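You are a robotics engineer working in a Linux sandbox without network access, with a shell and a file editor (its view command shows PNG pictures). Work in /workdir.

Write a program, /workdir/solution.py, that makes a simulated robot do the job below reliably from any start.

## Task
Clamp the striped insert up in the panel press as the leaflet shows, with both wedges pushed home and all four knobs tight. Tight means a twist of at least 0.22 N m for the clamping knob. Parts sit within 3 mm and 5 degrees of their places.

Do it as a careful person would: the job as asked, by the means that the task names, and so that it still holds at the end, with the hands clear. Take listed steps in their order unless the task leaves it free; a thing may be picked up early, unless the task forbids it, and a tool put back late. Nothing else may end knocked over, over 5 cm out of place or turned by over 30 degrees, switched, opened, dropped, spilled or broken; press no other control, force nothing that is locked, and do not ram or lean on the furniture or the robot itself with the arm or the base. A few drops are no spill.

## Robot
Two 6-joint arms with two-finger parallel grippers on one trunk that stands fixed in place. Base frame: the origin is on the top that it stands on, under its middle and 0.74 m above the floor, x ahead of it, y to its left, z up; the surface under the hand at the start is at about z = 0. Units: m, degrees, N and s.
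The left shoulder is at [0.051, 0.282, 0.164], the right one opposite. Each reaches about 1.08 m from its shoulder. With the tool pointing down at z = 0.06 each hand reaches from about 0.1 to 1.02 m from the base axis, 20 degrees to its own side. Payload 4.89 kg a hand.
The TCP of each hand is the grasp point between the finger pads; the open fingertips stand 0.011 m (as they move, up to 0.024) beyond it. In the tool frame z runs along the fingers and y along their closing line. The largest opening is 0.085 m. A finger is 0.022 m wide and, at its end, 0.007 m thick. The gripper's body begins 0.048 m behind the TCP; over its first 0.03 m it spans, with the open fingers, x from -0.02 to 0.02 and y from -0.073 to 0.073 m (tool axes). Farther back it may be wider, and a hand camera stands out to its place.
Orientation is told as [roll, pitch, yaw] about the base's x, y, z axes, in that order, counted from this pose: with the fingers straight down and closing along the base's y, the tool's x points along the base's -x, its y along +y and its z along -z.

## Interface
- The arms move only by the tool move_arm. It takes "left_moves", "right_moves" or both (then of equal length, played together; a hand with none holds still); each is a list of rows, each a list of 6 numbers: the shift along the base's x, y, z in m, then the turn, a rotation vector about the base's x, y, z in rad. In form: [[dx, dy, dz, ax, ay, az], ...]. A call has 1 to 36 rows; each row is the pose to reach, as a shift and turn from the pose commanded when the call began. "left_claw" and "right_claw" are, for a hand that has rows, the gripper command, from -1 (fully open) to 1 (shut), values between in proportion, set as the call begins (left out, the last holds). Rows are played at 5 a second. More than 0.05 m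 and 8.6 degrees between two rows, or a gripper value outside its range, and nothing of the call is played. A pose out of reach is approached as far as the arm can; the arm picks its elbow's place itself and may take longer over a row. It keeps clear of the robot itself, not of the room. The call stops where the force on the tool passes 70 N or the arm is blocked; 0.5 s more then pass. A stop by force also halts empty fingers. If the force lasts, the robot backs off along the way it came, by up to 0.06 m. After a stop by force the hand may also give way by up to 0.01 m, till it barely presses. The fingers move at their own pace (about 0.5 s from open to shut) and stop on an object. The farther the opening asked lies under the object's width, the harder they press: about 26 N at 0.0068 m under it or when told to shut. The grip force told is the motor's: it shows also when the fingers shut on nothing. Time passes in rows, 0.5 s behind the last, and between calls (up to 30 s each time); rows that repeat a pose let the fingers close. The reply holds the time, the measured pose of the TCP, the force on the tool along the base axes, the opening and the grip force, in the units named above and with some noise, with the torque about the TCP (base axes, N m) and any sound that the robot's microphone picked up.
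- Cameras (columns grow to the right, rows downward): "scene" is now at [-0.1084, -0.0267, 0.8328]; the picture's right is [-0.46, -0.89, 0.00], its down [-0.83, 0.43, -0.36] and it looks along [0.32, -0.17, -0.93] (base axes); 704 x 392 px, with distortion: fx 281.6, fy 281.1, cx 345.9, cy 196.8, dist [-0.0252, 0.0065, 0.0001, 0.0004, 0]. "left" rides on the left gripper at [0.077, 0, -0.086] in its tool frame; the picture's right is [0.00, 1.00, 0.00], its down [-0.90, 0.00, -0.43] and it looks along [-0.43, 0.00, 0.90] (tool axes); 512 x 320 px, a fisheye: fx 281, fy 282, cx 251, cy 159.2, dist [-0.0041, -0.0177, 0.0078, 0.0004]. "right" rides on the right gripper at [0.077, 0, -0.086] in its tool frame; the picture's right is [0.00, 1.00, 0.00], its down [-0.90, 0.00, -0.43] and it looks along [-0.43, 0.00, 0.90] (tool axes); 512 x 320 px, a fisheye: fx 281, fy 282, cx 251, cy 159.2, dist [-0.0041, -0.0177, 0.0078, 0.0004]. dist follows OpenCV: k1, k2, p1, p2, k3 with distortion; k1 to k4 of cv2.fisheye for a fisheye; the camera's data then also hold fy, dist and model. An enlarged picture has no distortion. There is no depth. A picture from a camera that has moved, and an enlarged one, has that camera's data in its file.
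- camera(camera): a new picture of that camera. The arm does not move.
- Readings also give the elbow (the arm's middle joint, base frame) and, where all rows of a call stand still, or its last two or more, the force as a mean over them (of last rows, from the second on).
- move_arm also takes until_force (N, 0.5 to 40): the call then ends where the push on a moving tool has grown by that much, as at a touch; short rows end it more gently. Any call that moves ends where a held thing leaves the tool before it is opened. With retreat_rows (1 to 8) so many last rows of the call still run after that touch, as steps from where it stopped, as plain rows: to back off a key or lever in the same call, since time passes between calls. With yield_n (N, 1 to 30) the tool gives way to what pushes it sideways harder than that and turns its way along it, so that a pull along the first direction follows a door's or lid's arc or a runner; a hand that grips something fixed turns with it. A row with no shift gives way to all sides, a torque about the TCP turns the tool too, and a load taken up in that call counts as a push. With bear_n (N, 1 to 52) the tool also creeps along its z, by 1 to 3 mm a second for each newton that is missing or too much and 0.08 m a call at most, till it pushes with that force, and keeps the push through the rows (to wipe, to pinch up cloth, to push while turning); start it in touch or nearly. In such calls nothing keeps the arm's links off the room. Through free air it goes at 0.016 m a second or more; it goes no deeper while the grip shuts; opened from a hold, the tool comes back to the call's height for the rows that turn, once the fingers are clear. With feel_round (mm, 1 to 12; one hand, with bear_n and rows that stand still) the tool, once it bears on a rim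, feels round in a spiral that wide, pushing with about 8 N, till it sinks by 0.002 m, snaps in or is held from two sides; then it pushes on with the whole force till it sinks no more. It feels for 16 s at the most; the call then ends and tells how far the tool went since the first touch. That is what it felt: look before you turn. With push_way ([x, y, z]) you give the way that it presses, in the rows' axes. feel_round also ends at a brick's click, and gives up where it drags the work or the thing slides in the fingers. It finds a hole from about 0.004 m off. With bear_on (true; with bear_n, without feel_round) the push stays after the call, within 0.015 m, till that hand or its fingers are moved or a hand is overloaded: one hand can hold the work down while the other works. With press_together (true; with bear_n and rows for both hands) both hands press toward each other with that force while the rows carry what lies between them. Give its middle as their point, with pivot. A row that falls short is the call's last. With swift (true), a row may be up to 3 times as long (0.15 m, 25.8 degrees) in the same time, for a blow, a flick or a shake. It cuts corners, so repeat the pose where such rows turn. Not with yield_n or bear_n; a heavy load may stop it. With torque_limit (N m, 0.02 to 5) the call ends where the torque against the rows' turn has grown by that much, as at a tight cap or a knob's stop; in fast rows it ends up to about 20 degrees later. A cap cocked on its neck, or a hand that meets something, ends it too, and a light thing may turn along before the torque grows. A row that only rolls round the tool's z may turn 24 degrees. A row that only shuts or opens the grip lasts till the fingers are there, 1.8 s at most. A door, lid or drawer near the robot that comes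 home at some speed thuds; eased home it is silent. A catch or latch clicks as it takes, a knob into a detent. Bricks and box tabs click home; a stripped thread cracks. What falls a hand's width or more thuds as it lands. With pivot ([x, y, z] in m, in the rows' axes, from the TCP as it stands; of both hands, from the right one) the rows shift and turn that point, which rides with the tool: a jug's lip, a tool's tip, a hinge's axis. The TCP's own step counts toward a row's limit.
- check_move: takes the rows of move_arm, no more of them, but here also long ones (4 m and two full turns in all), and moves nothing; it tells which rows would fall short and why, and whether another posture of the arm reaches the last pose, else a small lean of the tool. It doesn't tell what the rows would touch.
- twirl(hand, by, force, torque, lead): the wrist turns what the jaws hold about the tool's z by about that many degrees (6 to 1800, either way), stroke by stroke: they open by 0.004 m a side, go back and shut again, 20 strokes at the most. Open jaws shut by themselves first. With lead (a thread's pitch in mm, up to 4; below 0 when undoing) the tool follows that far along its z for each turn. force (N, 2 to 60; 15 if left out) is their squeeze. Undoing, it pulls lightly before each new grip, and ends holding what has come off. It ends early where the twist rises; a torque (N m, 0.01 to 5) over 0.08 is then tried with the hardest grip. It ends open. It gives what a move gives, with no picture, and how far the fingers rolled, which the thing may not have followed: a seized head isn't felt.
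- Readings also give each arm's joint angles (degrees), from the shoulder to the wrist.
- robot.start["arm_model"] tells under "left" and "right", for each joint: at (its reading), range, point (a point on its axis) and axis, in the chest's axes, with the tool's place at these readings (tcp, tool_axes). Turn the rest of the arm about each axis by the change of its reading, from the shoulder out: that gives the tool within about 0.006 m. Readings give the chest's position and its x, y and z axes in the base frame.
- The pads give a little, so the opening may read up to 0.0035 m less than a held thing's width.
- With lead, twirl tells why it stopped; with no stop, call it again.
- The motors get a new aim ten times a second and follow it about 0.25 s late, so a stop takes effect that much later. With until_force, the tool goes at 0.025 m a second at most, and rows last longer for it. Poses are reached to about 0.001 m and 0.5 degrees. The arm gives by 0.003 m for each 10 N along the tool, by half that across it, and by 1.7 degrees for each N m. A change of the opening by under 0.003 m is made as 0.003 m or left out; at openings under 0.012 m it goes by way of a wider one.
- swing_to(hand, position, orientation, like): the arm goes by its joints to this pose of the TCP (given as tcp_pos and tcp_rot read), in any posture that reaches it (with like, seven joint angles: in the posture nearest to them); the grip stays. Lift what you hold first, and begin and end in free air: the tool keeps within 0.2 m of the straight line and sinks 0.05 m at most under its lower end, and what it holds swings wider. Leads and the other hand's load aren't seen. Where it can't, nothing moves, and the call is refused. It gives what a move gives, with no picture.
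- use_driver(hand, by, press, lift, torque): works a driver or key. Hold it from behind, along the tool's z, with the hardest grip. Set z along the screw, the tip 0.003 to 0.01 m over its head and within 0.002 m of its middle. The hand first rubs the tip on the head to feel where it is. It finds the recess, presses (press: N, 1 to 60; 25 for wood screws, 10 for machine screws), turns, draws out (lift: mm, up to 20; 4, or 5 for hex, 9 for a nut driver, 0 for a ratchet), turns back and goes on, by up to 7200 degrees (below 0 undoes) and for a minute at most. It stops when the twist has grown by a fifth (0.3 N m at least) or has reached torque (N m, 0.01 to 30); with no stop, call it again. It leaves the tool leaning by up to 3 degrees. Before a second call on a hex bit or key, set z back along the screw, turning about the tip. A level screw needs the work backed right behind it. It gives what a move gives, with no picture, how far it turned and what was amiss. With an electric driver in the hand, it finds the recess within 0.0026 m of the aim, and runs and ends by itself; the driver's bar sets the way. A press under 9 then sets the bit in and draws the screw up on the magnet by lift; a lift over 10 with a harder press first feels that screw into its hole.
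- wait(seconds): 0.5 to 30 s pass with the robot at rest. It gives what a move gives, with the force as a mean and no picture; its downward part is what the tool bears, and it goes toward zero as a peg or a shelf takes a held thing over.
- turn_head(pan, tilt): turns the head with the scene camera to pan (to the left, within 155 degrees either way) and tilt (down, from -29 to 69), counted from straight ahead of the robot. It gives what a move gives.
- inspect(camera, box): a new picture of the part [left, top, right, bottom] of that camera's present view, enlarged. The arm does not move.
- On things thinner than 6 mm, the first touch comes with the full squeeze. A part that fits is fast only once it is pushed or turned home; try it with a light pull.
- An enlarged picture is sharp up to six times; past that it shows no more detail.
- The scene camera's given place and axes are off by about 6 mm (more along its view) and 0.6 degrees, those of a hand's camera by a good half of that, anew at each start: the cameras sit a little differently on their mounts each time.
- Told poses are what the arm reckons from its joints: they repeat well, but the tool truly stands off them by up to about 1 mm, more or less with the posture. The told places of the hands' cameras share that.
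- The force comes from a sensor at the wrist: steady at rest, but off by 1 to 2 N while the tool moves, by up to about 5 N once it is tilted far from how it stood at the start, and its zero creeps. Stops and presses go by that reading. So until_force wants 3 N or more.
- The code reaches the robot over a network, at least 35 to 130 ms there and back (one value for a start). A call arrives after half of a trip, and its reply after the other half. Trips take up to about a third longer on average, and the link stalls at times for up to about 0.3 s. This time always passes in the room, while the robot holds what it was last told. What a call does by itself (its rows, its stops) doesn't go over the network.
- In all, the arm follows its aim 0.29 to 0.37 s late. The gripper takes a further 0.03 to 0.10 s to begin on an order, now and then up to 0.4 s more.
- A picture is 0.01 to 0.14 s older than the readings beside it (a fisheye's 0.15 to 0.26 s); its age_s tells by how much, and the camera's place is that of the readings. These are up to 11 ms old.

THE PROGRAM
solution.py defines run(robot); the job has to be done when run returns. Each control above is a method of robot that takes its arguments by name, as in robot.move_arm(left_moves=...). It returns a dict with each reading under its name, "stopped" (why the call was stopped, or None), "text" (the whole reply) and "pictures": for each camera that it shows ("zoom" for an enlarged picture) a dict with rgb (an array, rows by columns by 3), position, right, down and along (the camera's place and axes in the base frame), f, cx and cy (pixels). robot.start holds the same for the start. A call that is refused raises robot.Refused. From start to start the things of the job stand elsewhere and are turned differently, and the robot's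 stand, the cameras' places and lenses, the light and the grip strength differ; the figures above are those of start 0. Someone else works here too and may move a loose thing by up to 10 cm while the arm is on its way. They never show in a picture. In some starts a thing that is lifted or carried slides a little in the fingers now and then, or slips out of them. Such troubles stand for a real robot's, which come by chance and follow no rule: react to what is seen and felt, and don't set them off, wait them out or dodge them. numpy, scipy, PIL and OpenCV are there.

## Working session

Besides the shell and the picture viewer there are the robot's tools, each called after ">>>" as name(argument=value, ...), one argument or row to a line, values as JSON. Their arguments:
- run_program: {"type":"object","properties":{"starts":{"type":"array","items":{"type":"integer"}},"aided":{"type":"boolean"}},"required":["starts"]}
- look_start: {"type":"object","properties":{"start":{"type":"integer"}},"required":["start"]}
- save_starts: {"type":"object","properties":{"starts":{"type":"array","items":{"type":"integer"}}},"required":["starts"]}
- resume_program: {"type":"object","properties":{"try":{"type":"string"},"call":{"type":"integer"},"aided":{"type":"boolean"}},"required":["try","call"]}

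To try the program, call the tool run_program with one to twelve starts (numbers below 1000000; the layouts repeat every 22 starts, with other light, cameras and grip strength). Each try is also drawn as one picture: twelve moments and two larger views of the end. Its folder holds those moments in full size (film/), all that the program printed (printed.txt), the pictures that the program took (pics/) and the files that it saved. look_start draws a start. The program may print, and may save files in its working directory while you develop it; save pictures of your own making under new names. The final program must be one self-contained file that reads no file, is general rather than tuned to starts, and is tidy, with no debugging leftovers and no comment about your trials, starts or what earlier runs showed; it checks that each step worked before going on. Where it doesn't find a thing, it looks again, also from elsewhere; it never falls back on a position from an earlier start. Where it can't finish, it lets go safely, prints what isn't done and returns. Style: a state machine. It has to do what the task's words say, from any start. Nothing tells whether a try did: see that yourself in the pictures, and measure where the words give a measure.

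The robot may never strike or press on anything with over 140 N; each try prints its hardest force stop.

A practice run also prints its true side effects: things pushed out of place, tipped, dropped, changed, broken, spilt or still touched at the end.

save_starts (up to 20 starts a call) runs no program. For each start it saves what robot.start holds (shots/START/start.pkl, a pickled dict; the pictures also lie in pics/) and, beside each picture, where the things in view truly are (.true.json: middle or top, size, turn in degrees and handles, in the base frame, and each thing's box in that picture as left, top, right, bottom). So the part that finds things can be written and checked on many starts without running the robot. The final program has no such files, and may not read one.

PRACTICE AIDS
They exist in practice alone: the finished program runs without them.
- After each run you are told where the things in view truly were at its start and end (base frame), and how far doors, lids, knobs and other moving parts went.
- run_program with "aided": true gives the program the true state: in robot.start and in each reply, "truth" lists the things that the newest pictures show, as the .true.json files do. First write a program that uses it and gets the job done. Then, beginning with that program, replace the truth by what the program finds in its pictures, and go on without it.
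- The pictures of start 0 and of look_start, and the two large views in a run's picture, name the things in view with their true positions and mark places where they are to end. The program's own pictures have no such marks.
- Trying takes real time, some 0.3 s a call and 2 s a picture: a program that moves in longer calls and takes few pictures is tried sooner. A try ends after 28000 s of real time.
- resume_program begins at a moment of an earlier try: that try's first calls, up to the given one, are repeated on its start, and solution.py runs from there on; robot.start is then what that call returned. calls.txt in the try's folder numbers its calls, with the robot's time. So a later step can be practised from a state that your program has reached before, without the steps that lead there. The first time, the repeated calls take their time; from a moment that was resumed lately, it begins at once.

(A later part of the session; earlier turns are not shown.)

>>> run_program(
  starts=[22,23,24,25,26,27,28,29,30,31,32,35],
  aided=true,
)

```text
start 22: the program ran to its end; ended at 1334 s after 655 calls; force stops 0; side effects: none; picture: runs/031_start22/film.png
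truly, at the start (base frame, m): maple stave middle [0.202, -0.32, 0.007], turned 131.0 degrees; walnut strip middle [0.189, -0.193, 0.007], turned 175.0 degrees; padauk stave middle [0.317, -0.277, 0.007], turned -87.0 degrees; walnut strip middle [0.419, -0.334, 0.007], turned -99.0 degrees; maple stave middle [0.463, -0.103, 0.007], turned -87.0 degrees; pressure bar middle [0.511, -0.419, 0.006], turned 119.0 degrees; wedge middle [0.592, 0.216, 0.006], turned -72.0 degrees; caul middle [0.293, 0.101, 0.01], turned -92.0 degrees; wedge middle [0.473, 0.252, 0.006], turned -91.0 degrees; caul middle [0.333, 0.156, 0.01], turned -85.0 degrees; thick washer middle [0.21, 0.208, 0.013], turned -90.0 degrees; thick washer middle [0.259, 0.21, 0.013], turned -87.0 degrees; thick washer middle [0.33, 0.208, 0.013], turned -90.0 degrees; thick washer middle [0.373, 0.209, 0.013], turned -94.0 degrees; clamping knob middle [0.291, 0.299, 0.012], turned -126.0 degrees; clamping knob middle [0.071, 0.141, 0.012], turned 101.0 degrees
truly, at the end (base frame, m): maple stave middle [0.365, -0.07, 0.031], turned 90.0 degrees; walnut strip middle [0.341, -0.07, 0.031], turned 90.0 degrees; padauk stave middle [0.317, -0.07, 0.031], turned -90.0 degrees; walnut strip middle [0.293, -0.071, 0.031], turned -90.0 degrees; maple stave middle [0.269, -0.071, 0.031], turned -90.0 degrees; pressure bar middle [0.242, -0.071, 0.03], turned 90.0 degrees; wedge middle [0.224, -0.004, 0.03], turned 94.0 degrees; caul middle [0.304, -0.13, 0.048], turned -90.0 degrees; wedge middle [0.224, -0.137, 0.03], turned -94.0 degrees; caul middle [0.303, -0.01, 0.048], turned -90.0 degrees; thick washer middle [0.2, -0.129, 0.059], turned -122.0 degrees; thick washer middle [0.409, -0.13, 0.059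], turned -102.0 degrees; thick washer middle [0.2, -0.009, 0.059], turned -103.0 degrees; thick washer middle [0.409, -0.01, 0.059], turned -125.0 degrees; clamping knob middle [0.408, -0.01, 0.073], turned 142.0 degrees; clamping knob middle [0.2, -0.13, 0.073], turned -159.0 degrees
Done: the insert is clamped up in the press.

start 23: the program ran to its end; ended at 1354 s after 743 calls; force stops 0; side effects: none; picture: runs/031_start23/film.png
truly, at the start (base frame, m): maple stave middle [0.168, -0.282, 0.007], turned -94.0 degrees; walnut strip middle [0.221, -0.394, 0.007], turned 88.0 degrees; padauk stave middle [0.318, -0.307, 0.007], turned -93.0 degrees; walnut strip middle [0.363, -0.302, 0.007], turned -90.0 degrees; maple stave middle [0.408, -0.288, 0.007], turned -87.0 degrees; pressure bar middle [0.556, -0.366, 0.006], turned -38.0 degrees; wedge middle [0.462, 0.119, 0.006], turned 107.0 degrees; caul middle [0.258, 0.1, 0.01], turned -90.0 degrees; wedge middle [0.439, -0.012, 0.006], turned 87.0 degrees; caul middle [0.275, 0.15, 0.01], turned -90.0 degrees; thick washer middle [0.225, 0.208, 0.013], turned -84.0 degrees; thick washer middle [0.27, 0.208, 0.013], turned -90.0 degrees; thick washer middle [0.319, 0.21, 0.013], turned -87.0 degrees; thick washer middle [0.38, 0.206, 0.013], turned -94.0 degrees; clamping knob middle [0.415, 0.284, 0.012], turned 151.0 degrees; clamping knob middle [0.106, 0.207, 0.012], turned 50.0 degrees
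truly, at the end (base frame, m): maple stave middle [0.365, -0.07, 0.031], turned -90.0 degrees; walnut strip middle [0.341, -0.07, 0.031], turned 90.0 degrees; padauk stave middle [0.317, -0.069, 0.031], turned -90.0 degrees; walnut strip middle [0.293, -0.069, 0.031], turned -90.0 degrees; maple stave middle [0.269, -0.069, 0.031], turned -90.0 degrees; pressure bar middle [0.242, -0.07, 0.03], turned 90.0 degrees; wedge middle [0.225, -0.004, 0.03], turned 94.0 degrees; caul middle [0.303, -0.13, 0.048], turned 90.0 degrees; wedge middle [0.224, -0.137, 0.03], turned -94.0 degrees; caul middle [0.304, -0.009, 0.048], turned -90.0 degrees; thick washer middle [0.2, -0.129, 0.059], turned -82.0 degrees; thick washer middle [0.2, -0.009, 0.059], turned -88.0 degrees; thick washer middle [0.408, -0.129, 0.059], turned -90.0 degrees; thick washer middle [0.407, -0.01, 0.059], turned -78.0 degrees; clamping knob middle [0.2, -0.13, 0.073], turned -160.0 degrees; clamping knob middle [0.2, -0.01, 0.073], turned 132.0 degrees
pick: the fingers didn't shut on the walnut strip
pick: the hand was stopped: stopped in row 4 (right hand): the held thing left the tool; the commanded pose is now the measured one
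carry: the arm was stopped on its way: stopped in row 7 (right hand): the held thing left the tool; the commanded pose is now the measured one
Done: the insert is clamped up in the press.

start 24: the program ran to its end; ended at 1360 s after 708 calls; force stops 0; side effects: none; picture: runs/031_start24/film.png
truly, at the start (base frame, m): maple stave middle [0.205, -0.327, 0.007], turned -86.0 degrees; walnut strip middle [0.255, -0.352, 0.007], turned -90.0 degrees; padauk stave middle [0.303, -0.344, 0.007], turned -93.0 degrees; walnut strip middle [0.371, -0.38, 0.007], turned -83.0 degrees; maple stave middle [0.426, -0.356, 0.007], turned 92.0 degrees; pressure bar middle [0.474, -0.352, 0.006], turned -90.0 degrees; wedge middle [0.22, 0.211, 0.006], turned 23.0 degrees; caul middle [0.362, 0.013, 0.01], turned -88.0 degrees; wedge middle [0.56, 0.21, 0.006], turned -76.0 degrees; caul middle [0.325, 0.108, 0.01], turned -90.0 degrees; thick washer middle [0.21, 0.158, 0.013], turned -90.0 degrees; thick washer middle [0.282, 0.156, 0.013], turned -93.0 degrees; thick washer middle [0.33, 0.158, 0.013], turned -90.0 degrees; thick washer middle [0.401, 0.157, 0.013], turned -87.0 degrees; clamping knob middle [0.161, 0.312, 0.012], turned 116.0 degrees; clamping knob middle [0.351, 0.212, 0.012], turned 96.0 degrees
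truly, at the end (base frame, m): maple stave middle [0.269, -0.12, 0.031], turned -90.0 degrees; walnut strip middle [0.293, -0.119, 0.031], turned -90.0 degrees; padauk stave middle [0.317, -0.119, 0.031], turned -90.0 degrees; walnut strip middle [0.341, -0.119, 0.031], turned -90.0 degrees; maple stave middle [0.365, -0.12, 0.031], turned 90.0 degrees; pressure bar middle [0.242, -0.12, 0.03], turned -90.0 degrees; wedge middle [0.224, -0.053, 0.03], turned 94.0 degrees; caul middle [0.303, -0.18, 0.048], turned -90.0 degrees; wedge middle [0.225, -0.186, 0.03], turned -94.0 degrees; caul middle [0.304, -0.06, 0.048], turned -90.0 degrees; thick washer middle [0.201, -0.059, 0.059], turned -89.0 degrees; thick washer middle [0.408, -0.06, 0.059], turned -95.0 degrees; thick washer middle [0.408, -0.179, 0.059], turned -91.0 degrees; thick washer middle [0.2, -0.179, 0.059], turned -103.0 degrees; clamping knob middle [0.408, -0.18, 0.073], turned -39.0 degrees; clamping knob middle [0.2, -0.06, 0.073], turned 132.0 degrees
pick: the fingers didn't shut on the walnut strip
Done: the insert is clamped up in the press.

start 25: the program ran to its end; ended at 1224 s after 675 calls; force stops 0; side effects: none; picture: runs/031_start25/film.png
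truly, at the start (base frame, m): maple stave middle [0.223, -0.385, 0.007], turned -94.0 degrees; walnut strip middle [0.046, -0.13, 0.007], turned -39.0 degrees; padauk stave middle [0.307, -0.39, 0.007], turned -87.0 degrees; walnut strip middle [0.362, -0.342, 0.007], turned -88.0 degrees; maple stave middle [0.412, -0.399, 0.007], turned -94.0 degrees; pressure bar middle [0.465, -0.245, 0.006], turned -88.0 degrees; wedge middle [0.435, 0.271, 0.006], turned 88.0 degrees; caul middle [0.3, 0.034, 0.01], turned -79.0 degrees; wedge middle [0.541, 0.148, 0.006], turned 38.0 degrees; caul middle [0.336, 0.106, 0.01], turned -89.0 degrees; thick washer middle [0.212, 0.156, 0.013], turned -79.0 degrees; thick washer middle [0.252, 0.156, 0.013], turned -89.0 degrees; thick washer middle [0.33, 0.158, 0.013], turned -90.0 degrees; thick washer middle [0.394, 0.16, 0.013], turned -79.0 degrees; clamping knob middle [0.076, 0.09, 0.012], turned 56.0 degrees; clamping knob middle [0.2, 0.222, 0.012], turned -31.0 degrees
truly, at the end (base frame, m): maple stave middle [0.269, -0.121, 0.031], turned -90.0 degrees; walnut strip middle [0.293, -0.119, 0.031], turned -90.0 degrees; padauk stave middle [0.317, -0.119, 0.031], turned -90.0 degrees; walnut strip middle [0.341, -0.119, 0.031], turned -90.0 degrees; maple stave middle [0.365, -0.119, 0.031], turned -90.0 degrees; pressure bar middle [0.242, -0.12, 0.03], turned -90.0 degrees; wedge middle [0.224, -0.053, 0.03], turned 94.0 degrees; caul middle [0.304, -0.18, 0.048], turned -90.0 degrees; wedge middle [0.225, -0.186, 0.03], turned -94.0 degrees; caul middle [0.304, -0.06, 0.048], turned -90.0 degrees; thick washer middle [0.201, -0.059, 0.059], turned -63.0 degrees; thick washer middle [0.2, -0.18, 0.059],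 turned -76.0 degrees; thick washer middle [0.409, -0.06, 0.059], turned 0.0 degrees; thick washer middle [0.408, -0.18, 0.059], turned -75.0 degrees; clamping knob middle [0.408, -0.06, 0.073], turned 17.0 degrees; clamping knob middle [0.2, -0.18, 0.073], turned 3.0 degrees
pick: the hand was stopped: stopped in row 4 (right hand): the held thing left the tool; the commanded pose is now the measured one
pick: the hand was stopped: stopped in row 4 (right hand): the held thing left the tool; the commanded pose is now the measured one
Done: the insert is clamped up in the press.

start 26: the program ran to its end; ended at 502 s after 296 calls; force stops 0; side effects: none; picture: runs/031_start26/film.png
truly, at the start (base frame, m): maple stave middle [0.042, -0.202, 0.007], turned -56.0 degrees; walnut strip middle [0.142, -0.298, 0.007], turned -93.0 degrees; padauk stave middle [0.197, -0.298, 0.007], turned -92.0 degrees; walnut strip middle [0.281, -0.303, 0.007], turned -103.0 degrees; maple stave middle [0.428, -0.393, 0.007], turned 37.0 degrees; pressure bar middle [0.359, -0.127, 0.006], turned -89.0 degrees; wedge middle [0.243, 0.253, 0.006], turned -179.0 degrees; caul middle [0.182, 0.09, 0.01], turned -89.0 degrees; wedge middle [0.458, 0.252, 0.006], turned 126.0 degrees; caul middle [0.184, 0.152, 0.01], turned -98.0 degrees; thick washer middle [0.11, 0.208, 0.013], turned -90.0 degrees; thick washer middle [0.17, 0.208, 0.013], turned -90.0 degrees; thick washer middle [0.235, 0.207, 0.013], turned -91.0 degrees; thick washer middle [0.29, 0.208, 0.013], turned -90.0 degrees; clamping knob middle [0.376, 0.283, 0.012], turned 12.0 degrees; clamping knob middle [0.214, 0.395, 0.012], turned 30.0 degrees
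truly, at the end (base frame, m): maple stave middle [0.042, -0.202, 0.007], turned -56.0 degrees; walnut strip middle [0.142, -0.298, 0.007], turned -93.0 degrees; padauk stave middle [0.286, -0.275, 0.007], turned -2.0 degrees; walnut strip middle [0.241, -0.069, 0.031], turned -90.0 degrees; maple stave middle [0.265, -0.07, 0.031], turned 90.0 degrees; pressure bar middle [0.359, -0.127, 0.006], turned -89.0 degrees; wedge middle [0.243, 0.253, 0.006], turned -179.0 degrees; caul middle [0.182, 0.09, 0.01], turned -89.0 degrees; wedge middle [0.458, 0.252, 0.006], turned 126.0 degrees; caul middle [0.184, 0.152, 0.01], turned -98.0 degrees; thick washer middle [0.11, 0.208, 0.013], turned -90.0 degrees; thick washer middle [0.17, 0.208, 0.013], turned -90.0 degrees; thick washer middle [0.235, 0.207, 0.013], turned -91.0 degrees; thick washer middle [0.29, 0.208, 0.013], turned -90.0 degrees; clamping knob middle [0.376, 0.283, 0.012], turned 12.0 degrees; clamping knob middle [0.214, 0.395, 0.012], turned 30.0 degrees
survey: the hand's camera doesn't make out the press
pick: the padauk stave doesn't show in the hand as it should
pick: the padauk stave doesn't show in the hand as it should
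pick: the padauk stave doesn't show in the hand as it should
put_aside: the arm was stopped on its way: stopped in row 5 (left hand): the held thing left the tool; the commanded pose is now the measured one
pick: the padauk stave doesn't show in the hand as it should
pick: the padauk stave doesn't show in the hand as it should
pick: the padauk stave doesn't show in the hand as it should
pick: the padauk stave doesn't show in the hand as it should
pick: the padauk stave doesn't show in the hand as it should
pick: the padauk stave doesn't show in the hand as it should
Not done: not in place: 1 x maple stave, 1 x padauk stave, 1 x walnut strip, 1 x pressure bar, 2 x caul, 2 x wedge, 4 x washer, 4 x knob; knobs not tight: 4

start 27: the program ran to its end; ended at 1268 s after 669 calls; force stops 0; side effects: none; picture: runs/031_start27/film.png
truly, at the start (base frame, m): maple stave middle [0.204, -0.365, 0.007], turned -80.0 degrees; walnut strip middle [0.07, -0.211, 0.007], turned 73.0 degrees; padauk stave middle [0.294, -0.277, 0.007], turned -93.0 degrees; walnut strip middle [0.363, -0.302, 0.007], turned -90.0 degrees; maple stave middle [0.412, -0.331, 0.007], turned -96.0 degrees; pressure bar middle [0.473, -0.307, 0.006], turned -90.0 degrees; wedge middle [0.427, 0.055, 0.006], turned 1.0 degrees; caul middle [0.303, 0.09, 0.01], turned -90.0 degrees; wedge middle [0.508, 0.229, 0.006], turned 91.0 degrees; caul middle [0.363, 0.152, 0.01], turned -89.0 degrees; thick washer middle [0.221, 0.209, 0.013], turned -88.0 degrees; thick washer middle [0.27, 0.208, 0.013], turned -90.0 degrees; thick washer middle [0.35, 0.209, 0.013], turned -92.0 degrees; thick washer middle [0.39, 0.208, 0.013], turned -90.0 degrees; clamping knob middle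 [0.237, 0.349, 0.012], turned -78.0 degrees; clamping knob middle [0.092, 0.169, 0.012], turned -63.0 degrees
truly, at the end (base frame, m): maple stave middle [0.269, -0.07, 0.031], turned -90.0 degrees; walnut strip middle [0.293, -0.069, 0.031], turned 90.0 degrees; padauk stave middle [0.317, -0.069, 0.031], turned -90.0 degrees; walnut strip middle [0.341, -0.069, 0.031], turned -90.0 degrees; maple stave middle [0.365, -0.069, 0.031], turned -90.0 degrees; pressure bar middle [0.242, -0.069, 0.03], turned -90.0 degrees; wedge middle [0.224, -0.004, 0.03], turned 94.0 degrees; caul middle [0.305, -0.13, 0.048], turned -90.0 degrees; wedge middle [0.225, -0.136, 0.03], turned -94.0 degrees; caul middle [0.304, -0.009, 0.048], turned -90.0 degrees; thick washer middle [0.2, -0.129, 0.059], turned -87.0 degrees; thick washer middle [0.2, -0.009, 0.059], turned -107.0 degrees; thick washer middle [0.408, -0.13, 0.059], turned -90.0 degrees; thick washer middle [0.407, -0.01, 0.059], turned -120.0 degrees; clamping knob middle [0.408, -0.01, 0.073], turned -143.0 degrees; clamping knob middle [0.2, -0.13, 0.073], turned -32.0 degrees
pick: the fingers didn't shut on the knob
Done: the insert is clamped up in the press.

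start 28: the program ran to its end; ended at 1255 s after 655 calls; force stops 0; side effects: none; picture: runs/031_start28/film.png
truly, at the start (base frame, m): maple stave middle [0.05, -0.236, 0.007], turned 176.0 degrees; walnut strip middle [0.242, -0.365, 0.007], turned -90.0 degrees; padauk stave middle [0.304, -0.391, 0.007], turned -96.0 degrees; walnut strip middle [0.366, -0.321, 0.007], turned -89.0 degrees; maple stave middle [0.41, -0.332, 0.007], turned 92.0 degrees; pressure bar middle [0.465, -0.376, 0.006], turned -84.0 degrees; wedge middle [0.429, 0.089, 0.006], turned 167.0 degrees; caul middle [0.34, 0.034, 0.01], turned -86.0 degrees; wedge middle [0.164, 0.266, 0.006], turned -148.0 degrees; caul middle [0.298, 0.34, 0.01], turned 177.0 degrees; thick washer middle [0.21, 0.158, 0.013], turned -90.0 degrees; thick washer middle [0.27, 0.158, 0.013], turned -90.0 degrees; thick washer middle [0.33, 0.158, 0.013], turned -90.0 degrees; thick washer middle [0.39, 0.158, 0.013], turned -90.0 degrees; clamping knob middle [0.097, 0.059, 0.012], turned 101.0 degrees; clamping knob middle [0.157, 0.016, 0.012], turned 76.0 degrees
truly, at the end (base frame, m): maple stave middle [0.365, -0.12, 0.031], turned 90.0 degrees; walnut strip middle [0.341, -0.119, 0.031], turned -90.0 degrees; padauk stave middle [0.317, -0.12, 0.031], turned -90.0 degrees; walnut strip middle [0.293, -0.12, 0.031], turned -90.0 degrees; maple stave middle [0.269, -0.12, 0.031], turned 90.0 degrees; pressure bar middle [0.242, -0.12, 0.03], turned -90.0 degrees; wedge middle [0.224, -0.186, 0.03], turned -94.0 degrees; caul middle [0.303, -0.06, 0.048], turned -90.0 degrees; wedge middle [0.224, -0.054, 0.03], turned 94.0 degrees; caul middle [0.303, -0.18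, 0.048], turned 90.0 degrees; thick washer middle [0.2, -0.18, 0.059], turned -91.0 degrees; thick washer middle [0.408, -0.18, 0.059], turned -87.0 degrees; thick washer middle [0.2, -0.059, 0.059], turned -88.0 degrees; thick washer middle [0.408, -0.06, 0.059], turned -88.0 degrees; clamping knob middle [0.2, -0.18, 0.073], turned -175.0 degrees; clamping knob middle [0.2, -0.06, 0.073], turned 141.0 degrees
Done: the insert is clamped up in the press.

start 29: the program ran to its end; ended at 1271 s after 667 calls; force stops 0; side effects: none; picture: runs/031_start29/film.png
truly, at the start (base frame, m): maple stave middle [0.243, -0.363, 0.007], turned 87.0 degrees; walnut strip middle [0.097, -0.231, 0.007], turned -69.0 degrees; padauk stave middle [0.309, -0.352, 0.007], turned -90.0 degrees; walnut strip middle [0.37, -0.352, 0.007], turned -94.0 degrees; maple stave middle [0.185, -0.38, 0.007], turned 88.0 degrees; pressure bar middle [0.486, -0.41, 0.006], turned 2.0 degrees; wedge middle [0.322, 0.333, 0.006], turned 135.0 degrees; caul middle [0.252, 0.009, 0.01], turned -91.0 degrees; wedge middle [0.465, 0.31, 0.006], turned 18.0 degrees; caul middle [0.215, 0.081, 0.01], turned -89.0 degrees; thick washer middle [0.21, 0.158, 0.013], turned -90.0 degrees; thick washer middle [0.271, 0.159, 0.013], turned -84.0 degrees; thick washer middle [0.335, 0.159, 0.013], turned -85.0 degrees; thick washer middle [0.39, 0.158, 0.013], turned -90.0 degrees; clamping knob middle [0.18, 0.213, 0.012], turned -110.0 degrees; clamping knob middle [0.528, 0.161, 0.012], turned 144.0 degrees
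truly, at the end (base frame, m): maple stave middle [0.365, -0.12, 0.031], turned 90.0 degrees; walnut strip middle [0.341, -0.12, 0.031], turned -90.0 degrees; padauk stave middle [0.317, -0.12, 0.031], turned -90.0 degrees; walnut strip middle [0.293, -0.12, 0.031], turned -90.0 degrees; maple stave middle [0.269, -0.12, 0.031], turned 90.0 degrees; pressure bar middle [0.242, -0.12, 0.03], turned 90.0 degrees; wedge middle [0.224, -0.053, 0.03], turned 94.0 degrees; caul middle [0.305, -0.18, 0.048], turned -90.0 degrees; wedge middle [0.225, -0.186, 0.03], turned -94.0 degrees; caul middle [0.304, -0.06, 0.048], turned -90.0 degrees; thick washer middle [0.408, -0.18, 0.059], turned -92.0 degrees; thick washer middle [0.2, -0.059, 0.059], turned -85.0 degrees; thick washer middle [0.2, -0.18, 0.059], turned -85.0 degrees; thick washer middle [0.408, -0.06, 0.059], turned -103.0 degrees; clamping knob middle [0.408, -0.18, 0.073], turned -166.0 degrees; clamping knob middle [0.408, -0.06, 0.073], turned 139.0 degrees
pick: the fingers didn't shut on the pressure bar
Done: the insert is clamped up in the press.

start 30: the program ran to its end; ended at 1283 s after 642 calls; force stops 0; side effects: none; picture: runs/031_start30/film.png
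truly, at the start (base frame, m): maple stave middle [0.097, -0.193, 0.007], turned -67.0 degrees; walnut strip middle [0.185, -0.312, 0.007], turned -93.0 degrees; padauk stave middle [0.307, -0.35, 0.007], turned -102.0 degrees; walnut strip middle [0.233, -0.361, 0.007], turned -93.0 degrees; maple stave middle [0.413, -0.308, 0.007], turned -91.0 degrees; pressure bar middle [0.465, -0.323, 0.006], turned -91.0 degrees; wedge middle [0.333, 0.341, 0.006], turned -72.0 degrees; caul middle [0.462, -0.026, 0.01], turned -175.0 degrees; wedge middle [0.593, 0.29, 0.006], turned -99.0 degrees; caul middle [0.204, 0.255, 0.01], turned 90.0 degrees; thick washer middle [0.226, 0.206, 0.013], turned -89.0 degrees; thick washer middle [0.27, 0.208, 0.013], turned -90.0 degrees; thick washer middle [0.339, 0.21, 0.013], turned -93.0 degrees; thick washer middle [0.39, 0.211, 0.013], turned -89.0 degrees; clamping knob middle [0.194, 0.311, 0.012], turned 41.0 degrees; clamping knob middle [0.437, 0.297, 0.012], turned 105.0 degrees
truly, at the end (base frame, m): maple stave middle [0.269, -0.07, 0.031], turned -90.0 degrees; walnut strip middle [0.341, -0.07, 0.031], turned -90.0 degrees; padauk stave middle [0.317, -0.07, 0.031], turned -90.0 degrees; walnut strip middle [0.293, -0.07, 0.031], turned -90.0 degrees; maple stave middle [0.365, -0.07, 0.031], turned -90.0 degrees; pressure bar middle [0.242, -0.07, 0.03], turned -90.0 degrees; wedge middle [0.224, -0.136, 0.03], turned -94.0 degrees; caul middle [0.304, -0.01, 0.048], turned 90.0 degrees; wedge middle [0.224, -0.003, 0.03], turned 94.0 degrees; caul middle [0.303, -0.129, 0.048], turned 90.0 degrees; thick washer middle [0.408, -0.131, 0.059], turned -88.0 degrees; thick washer middle [0.2, -0.129, 0.059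], turned -89.0 degrees; thick washer middle [0.2, -0.01, 0.059], turned -92.0 degrees; thick washer middle [0.408, -0.01, 0.059], turned -88.0 degrees; clamping knob middle [0.2, -0.01, 0.073], turned 101.0 degrees; clamping knob middle [0.408, -0.13, 0.073], turned 16.0 degrees
Done: the insert is clamped up in the press.

start 31: the program ran to its end; ended at 1316 s after 705 calls; force stops 0; side effects: none; picture: runs/031_start31/film.png
truly, at the start (base frame, m): maple stave middle [0.264, -0.354, 0.007], turned -90.0 degrees; walnut strip middle [0.211, -0.347, 0.007], turned -98.0 degrees; padauk stave middle [0.136, -0.225, 0.007], turned 100.0 degrees; walnut strip middle [0.37, -0.401, 0.007], turned -85.0 degrees; maple stave middle [0.417, -0.352, 0.007], turned -90.0 degrees; pressure bar middle [0.46, -0.294, 0.006], turned -92.0 degrees; wedge middle [0.499, 0.094, 0.006], turned 95.0 degrees; caul middle [0.199, 0.02, 0.01], turned -87.0 degrees; wedge middle [0.488, 0.211, 0.006], turned -36.0 degrees; caul middle [0.293, 0.087, 0.01], turned -83.0 degrees; thick washer middle [0.222, 0.159, 0.013], turned -89.0 degrees; thick washer middle [0.276, 0.159, 0.013], turned -95.0 degrees; thick washer middle [0.33, 0.158, 0.013], turned -90.0 degrees; thick washer middle [0.399, 0.161, 0.013], turned -93.0 degrees; clamping knob middle [0.223, 0.275, 0.012], turned 155.0 degrees; clamping knob middle [0.101, -0.078, 0.012], turned -78.0 degrees
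truly, at the end (base frame, m): maple stave middle [0.365, -0.12, 0.031], turned -90.0 degrees; walnut strip middle [0.341, -0.12, 0.031], turned -90.0 degrees; padauk stave middle [0.317, -0.12, 0.031], turned 90.0 degrees; walnut strip middle [0.293, -0.12, 0.031], turned -90.0 degrees; maple stave middle [0.269, -0.119, 0.031], turned -90.0 degrees; pressure bar middle [0.242, -0.12, 0.03], turned -90.0 degrees; wedge middle [0.224, -0.054, 0.03], turned 94.0 degrees; caul middle [0.305, -0.18, 0.048], turned -90.0 degrees; wedge middle [0.224, -0.186, 0.03], turned -94.0 degrees; caul middle [0.304, -0.059, 0.048], turned -90.0 degrees; thick washer middle [0.2, -0.059, 0.059], turned -89.0 degrees; thick washer middle [0.2, -0.179, 0.059], turned -49.0 degrees; thick washer middle [0.407, -0.18, 0.059], turned -91.0 degrees; thick washer middle [0.408, -0.06, 0.059], turned -95.0 degrees; clamping knob middle [0.408, -0.06, 0.073], turned 28.0 degrees; clamping knob middle [0.408, -0.18, 0.073], turned 13.0 degrees
approach: the maple stave isn't where it was seen
pick: the hand was stopped: stopped in row 4 (right hand): the held thing left the tool; the commanded pose is now the measured one
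Done: the insert is clamped up in the press.

start 32: the program ran to its end; ended at 1462 s after 763 calls; force stops 0; side effects: none; picture: runs/031_start32/film.png
truly, at the start (base frame, m): maple stave middle [0.149, -0.29, 0.007], turned 90.0 degrees; walnut strip middle [0.233, -0.399, 0.007], turned 76.0 degrees; padauk stave middle [0.303, -0.361, 0.007], turned -83.0 degrees; walnut strip middle [0.382, -0.387, 0.007], turned -78.0 degrees; maple stave middle [0.452, -0.214, 0.007], turned -86.0 degrees; pressure bar middle [0.568, -0.393, 0.006], turned -17.0 degrees; wedge middle [0.41, 0.033, 0.006], turned 89.0 degrees; caul middle [0.219, 0.037, 0.01], turned -85.0 degrees; wedge middle [0.318, 0.239, 0.006], turned 171.0 degrees; caul middle [0.316, 0.103, 0.01], turned -92.0 degrees; thick washer middle [0.202, 0.159, 0.013], turned -97.0 degrees; thick washer middle [0.27, 0.158, 0.013], turned -90.0 degrees; thick washer middle [0.328, 0.155, 0.013], turned -89.0 degrees; thick washer middle [0.386, 0.158, 0.013], turned -85.0 degrees; clamping knob middle [0.181, 0.351, 0.012], turned -78.0 degrees; clamping knob middle [0.057, 0.201, 0.012], turned -71.0 degrees
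truly, at the end (base frame, m): maple stave middle [0.269, -0.12, 0.031], turned -90.0 degrees; walnut strip middle [0.293, -0.119, 0.031], turned 90.0 degrees; padauk stave middle [0.317, -0.12, 0.031], turned -90.0 degrees; walnut strip middle [0.341, -0.121, 0.031], turned -90.0 degrees; maple stave middle [0.365, -0.12, 0.031], turned -90.0 degrees; pressure bar middle [0.242, -0.12, 0.03], turned 90.0 degrees; wedge middle [0.224, -0.054, 0.03], turned 94.0 degrees; caul middle [0.304, -0.18, 0.048], turned -90.0 degrees; wedge middle [0.225, -0.186, 0.03], turned -94.0 degrees; caul middle [0.304, -0.059, 0.048], turned -90.0 degrees; thick washer middle [0.407, -0.18, 0.059], turned -100.0 degrees; thick washer middle [0.2, -0.06, 0.059], turned -92.0 degrees; thick washer middle [0.2, -0.179, 0.059], turned -121.0 degrees; thick washer middle [0.408, -0.06, 0.059], turned -102.0 degrees; clamping knob middle [0.2, -0.18, 0.073], turned -138.0 degrees; clamping knob middle [0.408, -0.18, 0.073], turned 138.0 degrees
seat: the maple stave doesn't show in the hand as it should
carry: the arm was stopped on its way: stopped in row 7 (left hand): the held thing left the tool; the commanded pose is now the measured one
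pick: the hand was stopped: stopped in row 4 (right hand): the held thing left the tool; the commanded pose is now the measured one
Done: the insert is clamped up in the press.

start 35: the program ran to its end; ended at 1362 s after 724 calls; force stops 0; side effects: none; picture: runs/031_start35/film.png
truly, at the start (base frame, m): maple stave middle [0.201, -0.389, 0.007], turned -87.0 degrees; walnut strip middle [0.133, -0.258, 0.007], turned 105.0 degrees; padauk stave middle [0.285, -0.383, 0.007], turned -102.0 degrees; walnut strip middle [0.348, -0.344, 0.007], turned -88.0 degrees; maple stave middle [0.415, -0.407, 0.007], turned -92.0 degrees; pressure bar middle [0.525, -0.447, 0.006], turned 85.0 degrees; wedge middle [0.503, 0.281, 0.006], turned -143.0 degrees; caul middle [0.322, 0.041, 0.01], turned -98.0 degrees; wedge middle [0.362, 0.248, 0.006], turned 94.0 degrees; caul middle [0.31, 0.102, 0.01], turned -91.0 degrees; thick washer middle [0.219, 0.157, 0.013], turned -94.0 degrees; thick washer middle [0.27, 0.158, 0.013], turned -90.0 degrees; thick washer middle [0.32, 0.161, 0.013], turned -90.0 degrees; thick washer middle [0.39, 0.158, 0.013], turned -90.0 degrees; clamping knob middle [0.039, 0.275, 0.012], turned 45.0 degrees; clamping knob middle [0.114, 0.024, 0.012], turned -36.0 degrees
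truly, at the end (base frame, m): maple stave middle [0.269, -0.12, 0.031], turned 90.0 degrees; walnut strip middle [0.293, -0.12, 0.031], turned 90.0 degrees; padauk stave middle [0.317, -0.12, 0.031], turned -90.0 degrees; walnut strip middle [0.341, -0.119, 0.031], turned -90.0 degrees; maple stave middle [0.365, -0.119, 0.031], turned -90.0 degrees; pressure bar middle [0.242, -0.119, 0.03], turned 90.0 degrees; wedge middle [0.225, -0.186, 0.03], turned -94.0 degrees; caul middle [0.304, -0.06, 0.048], turned -90.0 degrees; wedge middle [0.225, -0.054, 0.03], turned 94.0 degrees; caul middle [0.304, -0.18, 0.048], turned -90.0 degrees; thick washer middle [0.408, -0.18, 0.059], turned -95.0 degrees; thick washer middle [0.201, -0.059, 0.059], turned -91.0 degrees; thick washer middle [0.2, -0.18, 0.059], turned -133.0 degrees; thick washer middle [0.408, -0.06, 0.059], turned -103.0 degrees; clamping knob middle [0.408, -0.06, 0.073], turned -51.0 degrees; clamping knob middle [0.2, -0.18, 0.073], turned 103.0 degrees
carry: the arm was stopped on its way: stopped in row 10 (left hand): the held thing left the tool; the commanded pose is now the measured one
Done: the insert is clamped up in the press.
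```

```bash
cd /workdir && ls runs | tail -30 && wc -l src/*.py
```

```text
028_start5
028_start6
028_start7
028_start8
028_start9
029_start11
029_start13
029_start14
029_start15
029_start16
029_start18
029_start19
029_start2
029_start5
029_start6
029_start7
029_start8
030_start19
031_start22
031_start23
031_start24
031_start25
031_start26
031_start27
031_start28
031_start29
031_start30
031_start31
031_start32
031_start35
    70 src/0_head.py
   262 src/1_shapes.py
   215 src/2_arm.py
   490 src/3_vision.py
   240 src/4_plan.py
   340 src/5_cell.py
   596 src/6_job.py
  2213 total
```

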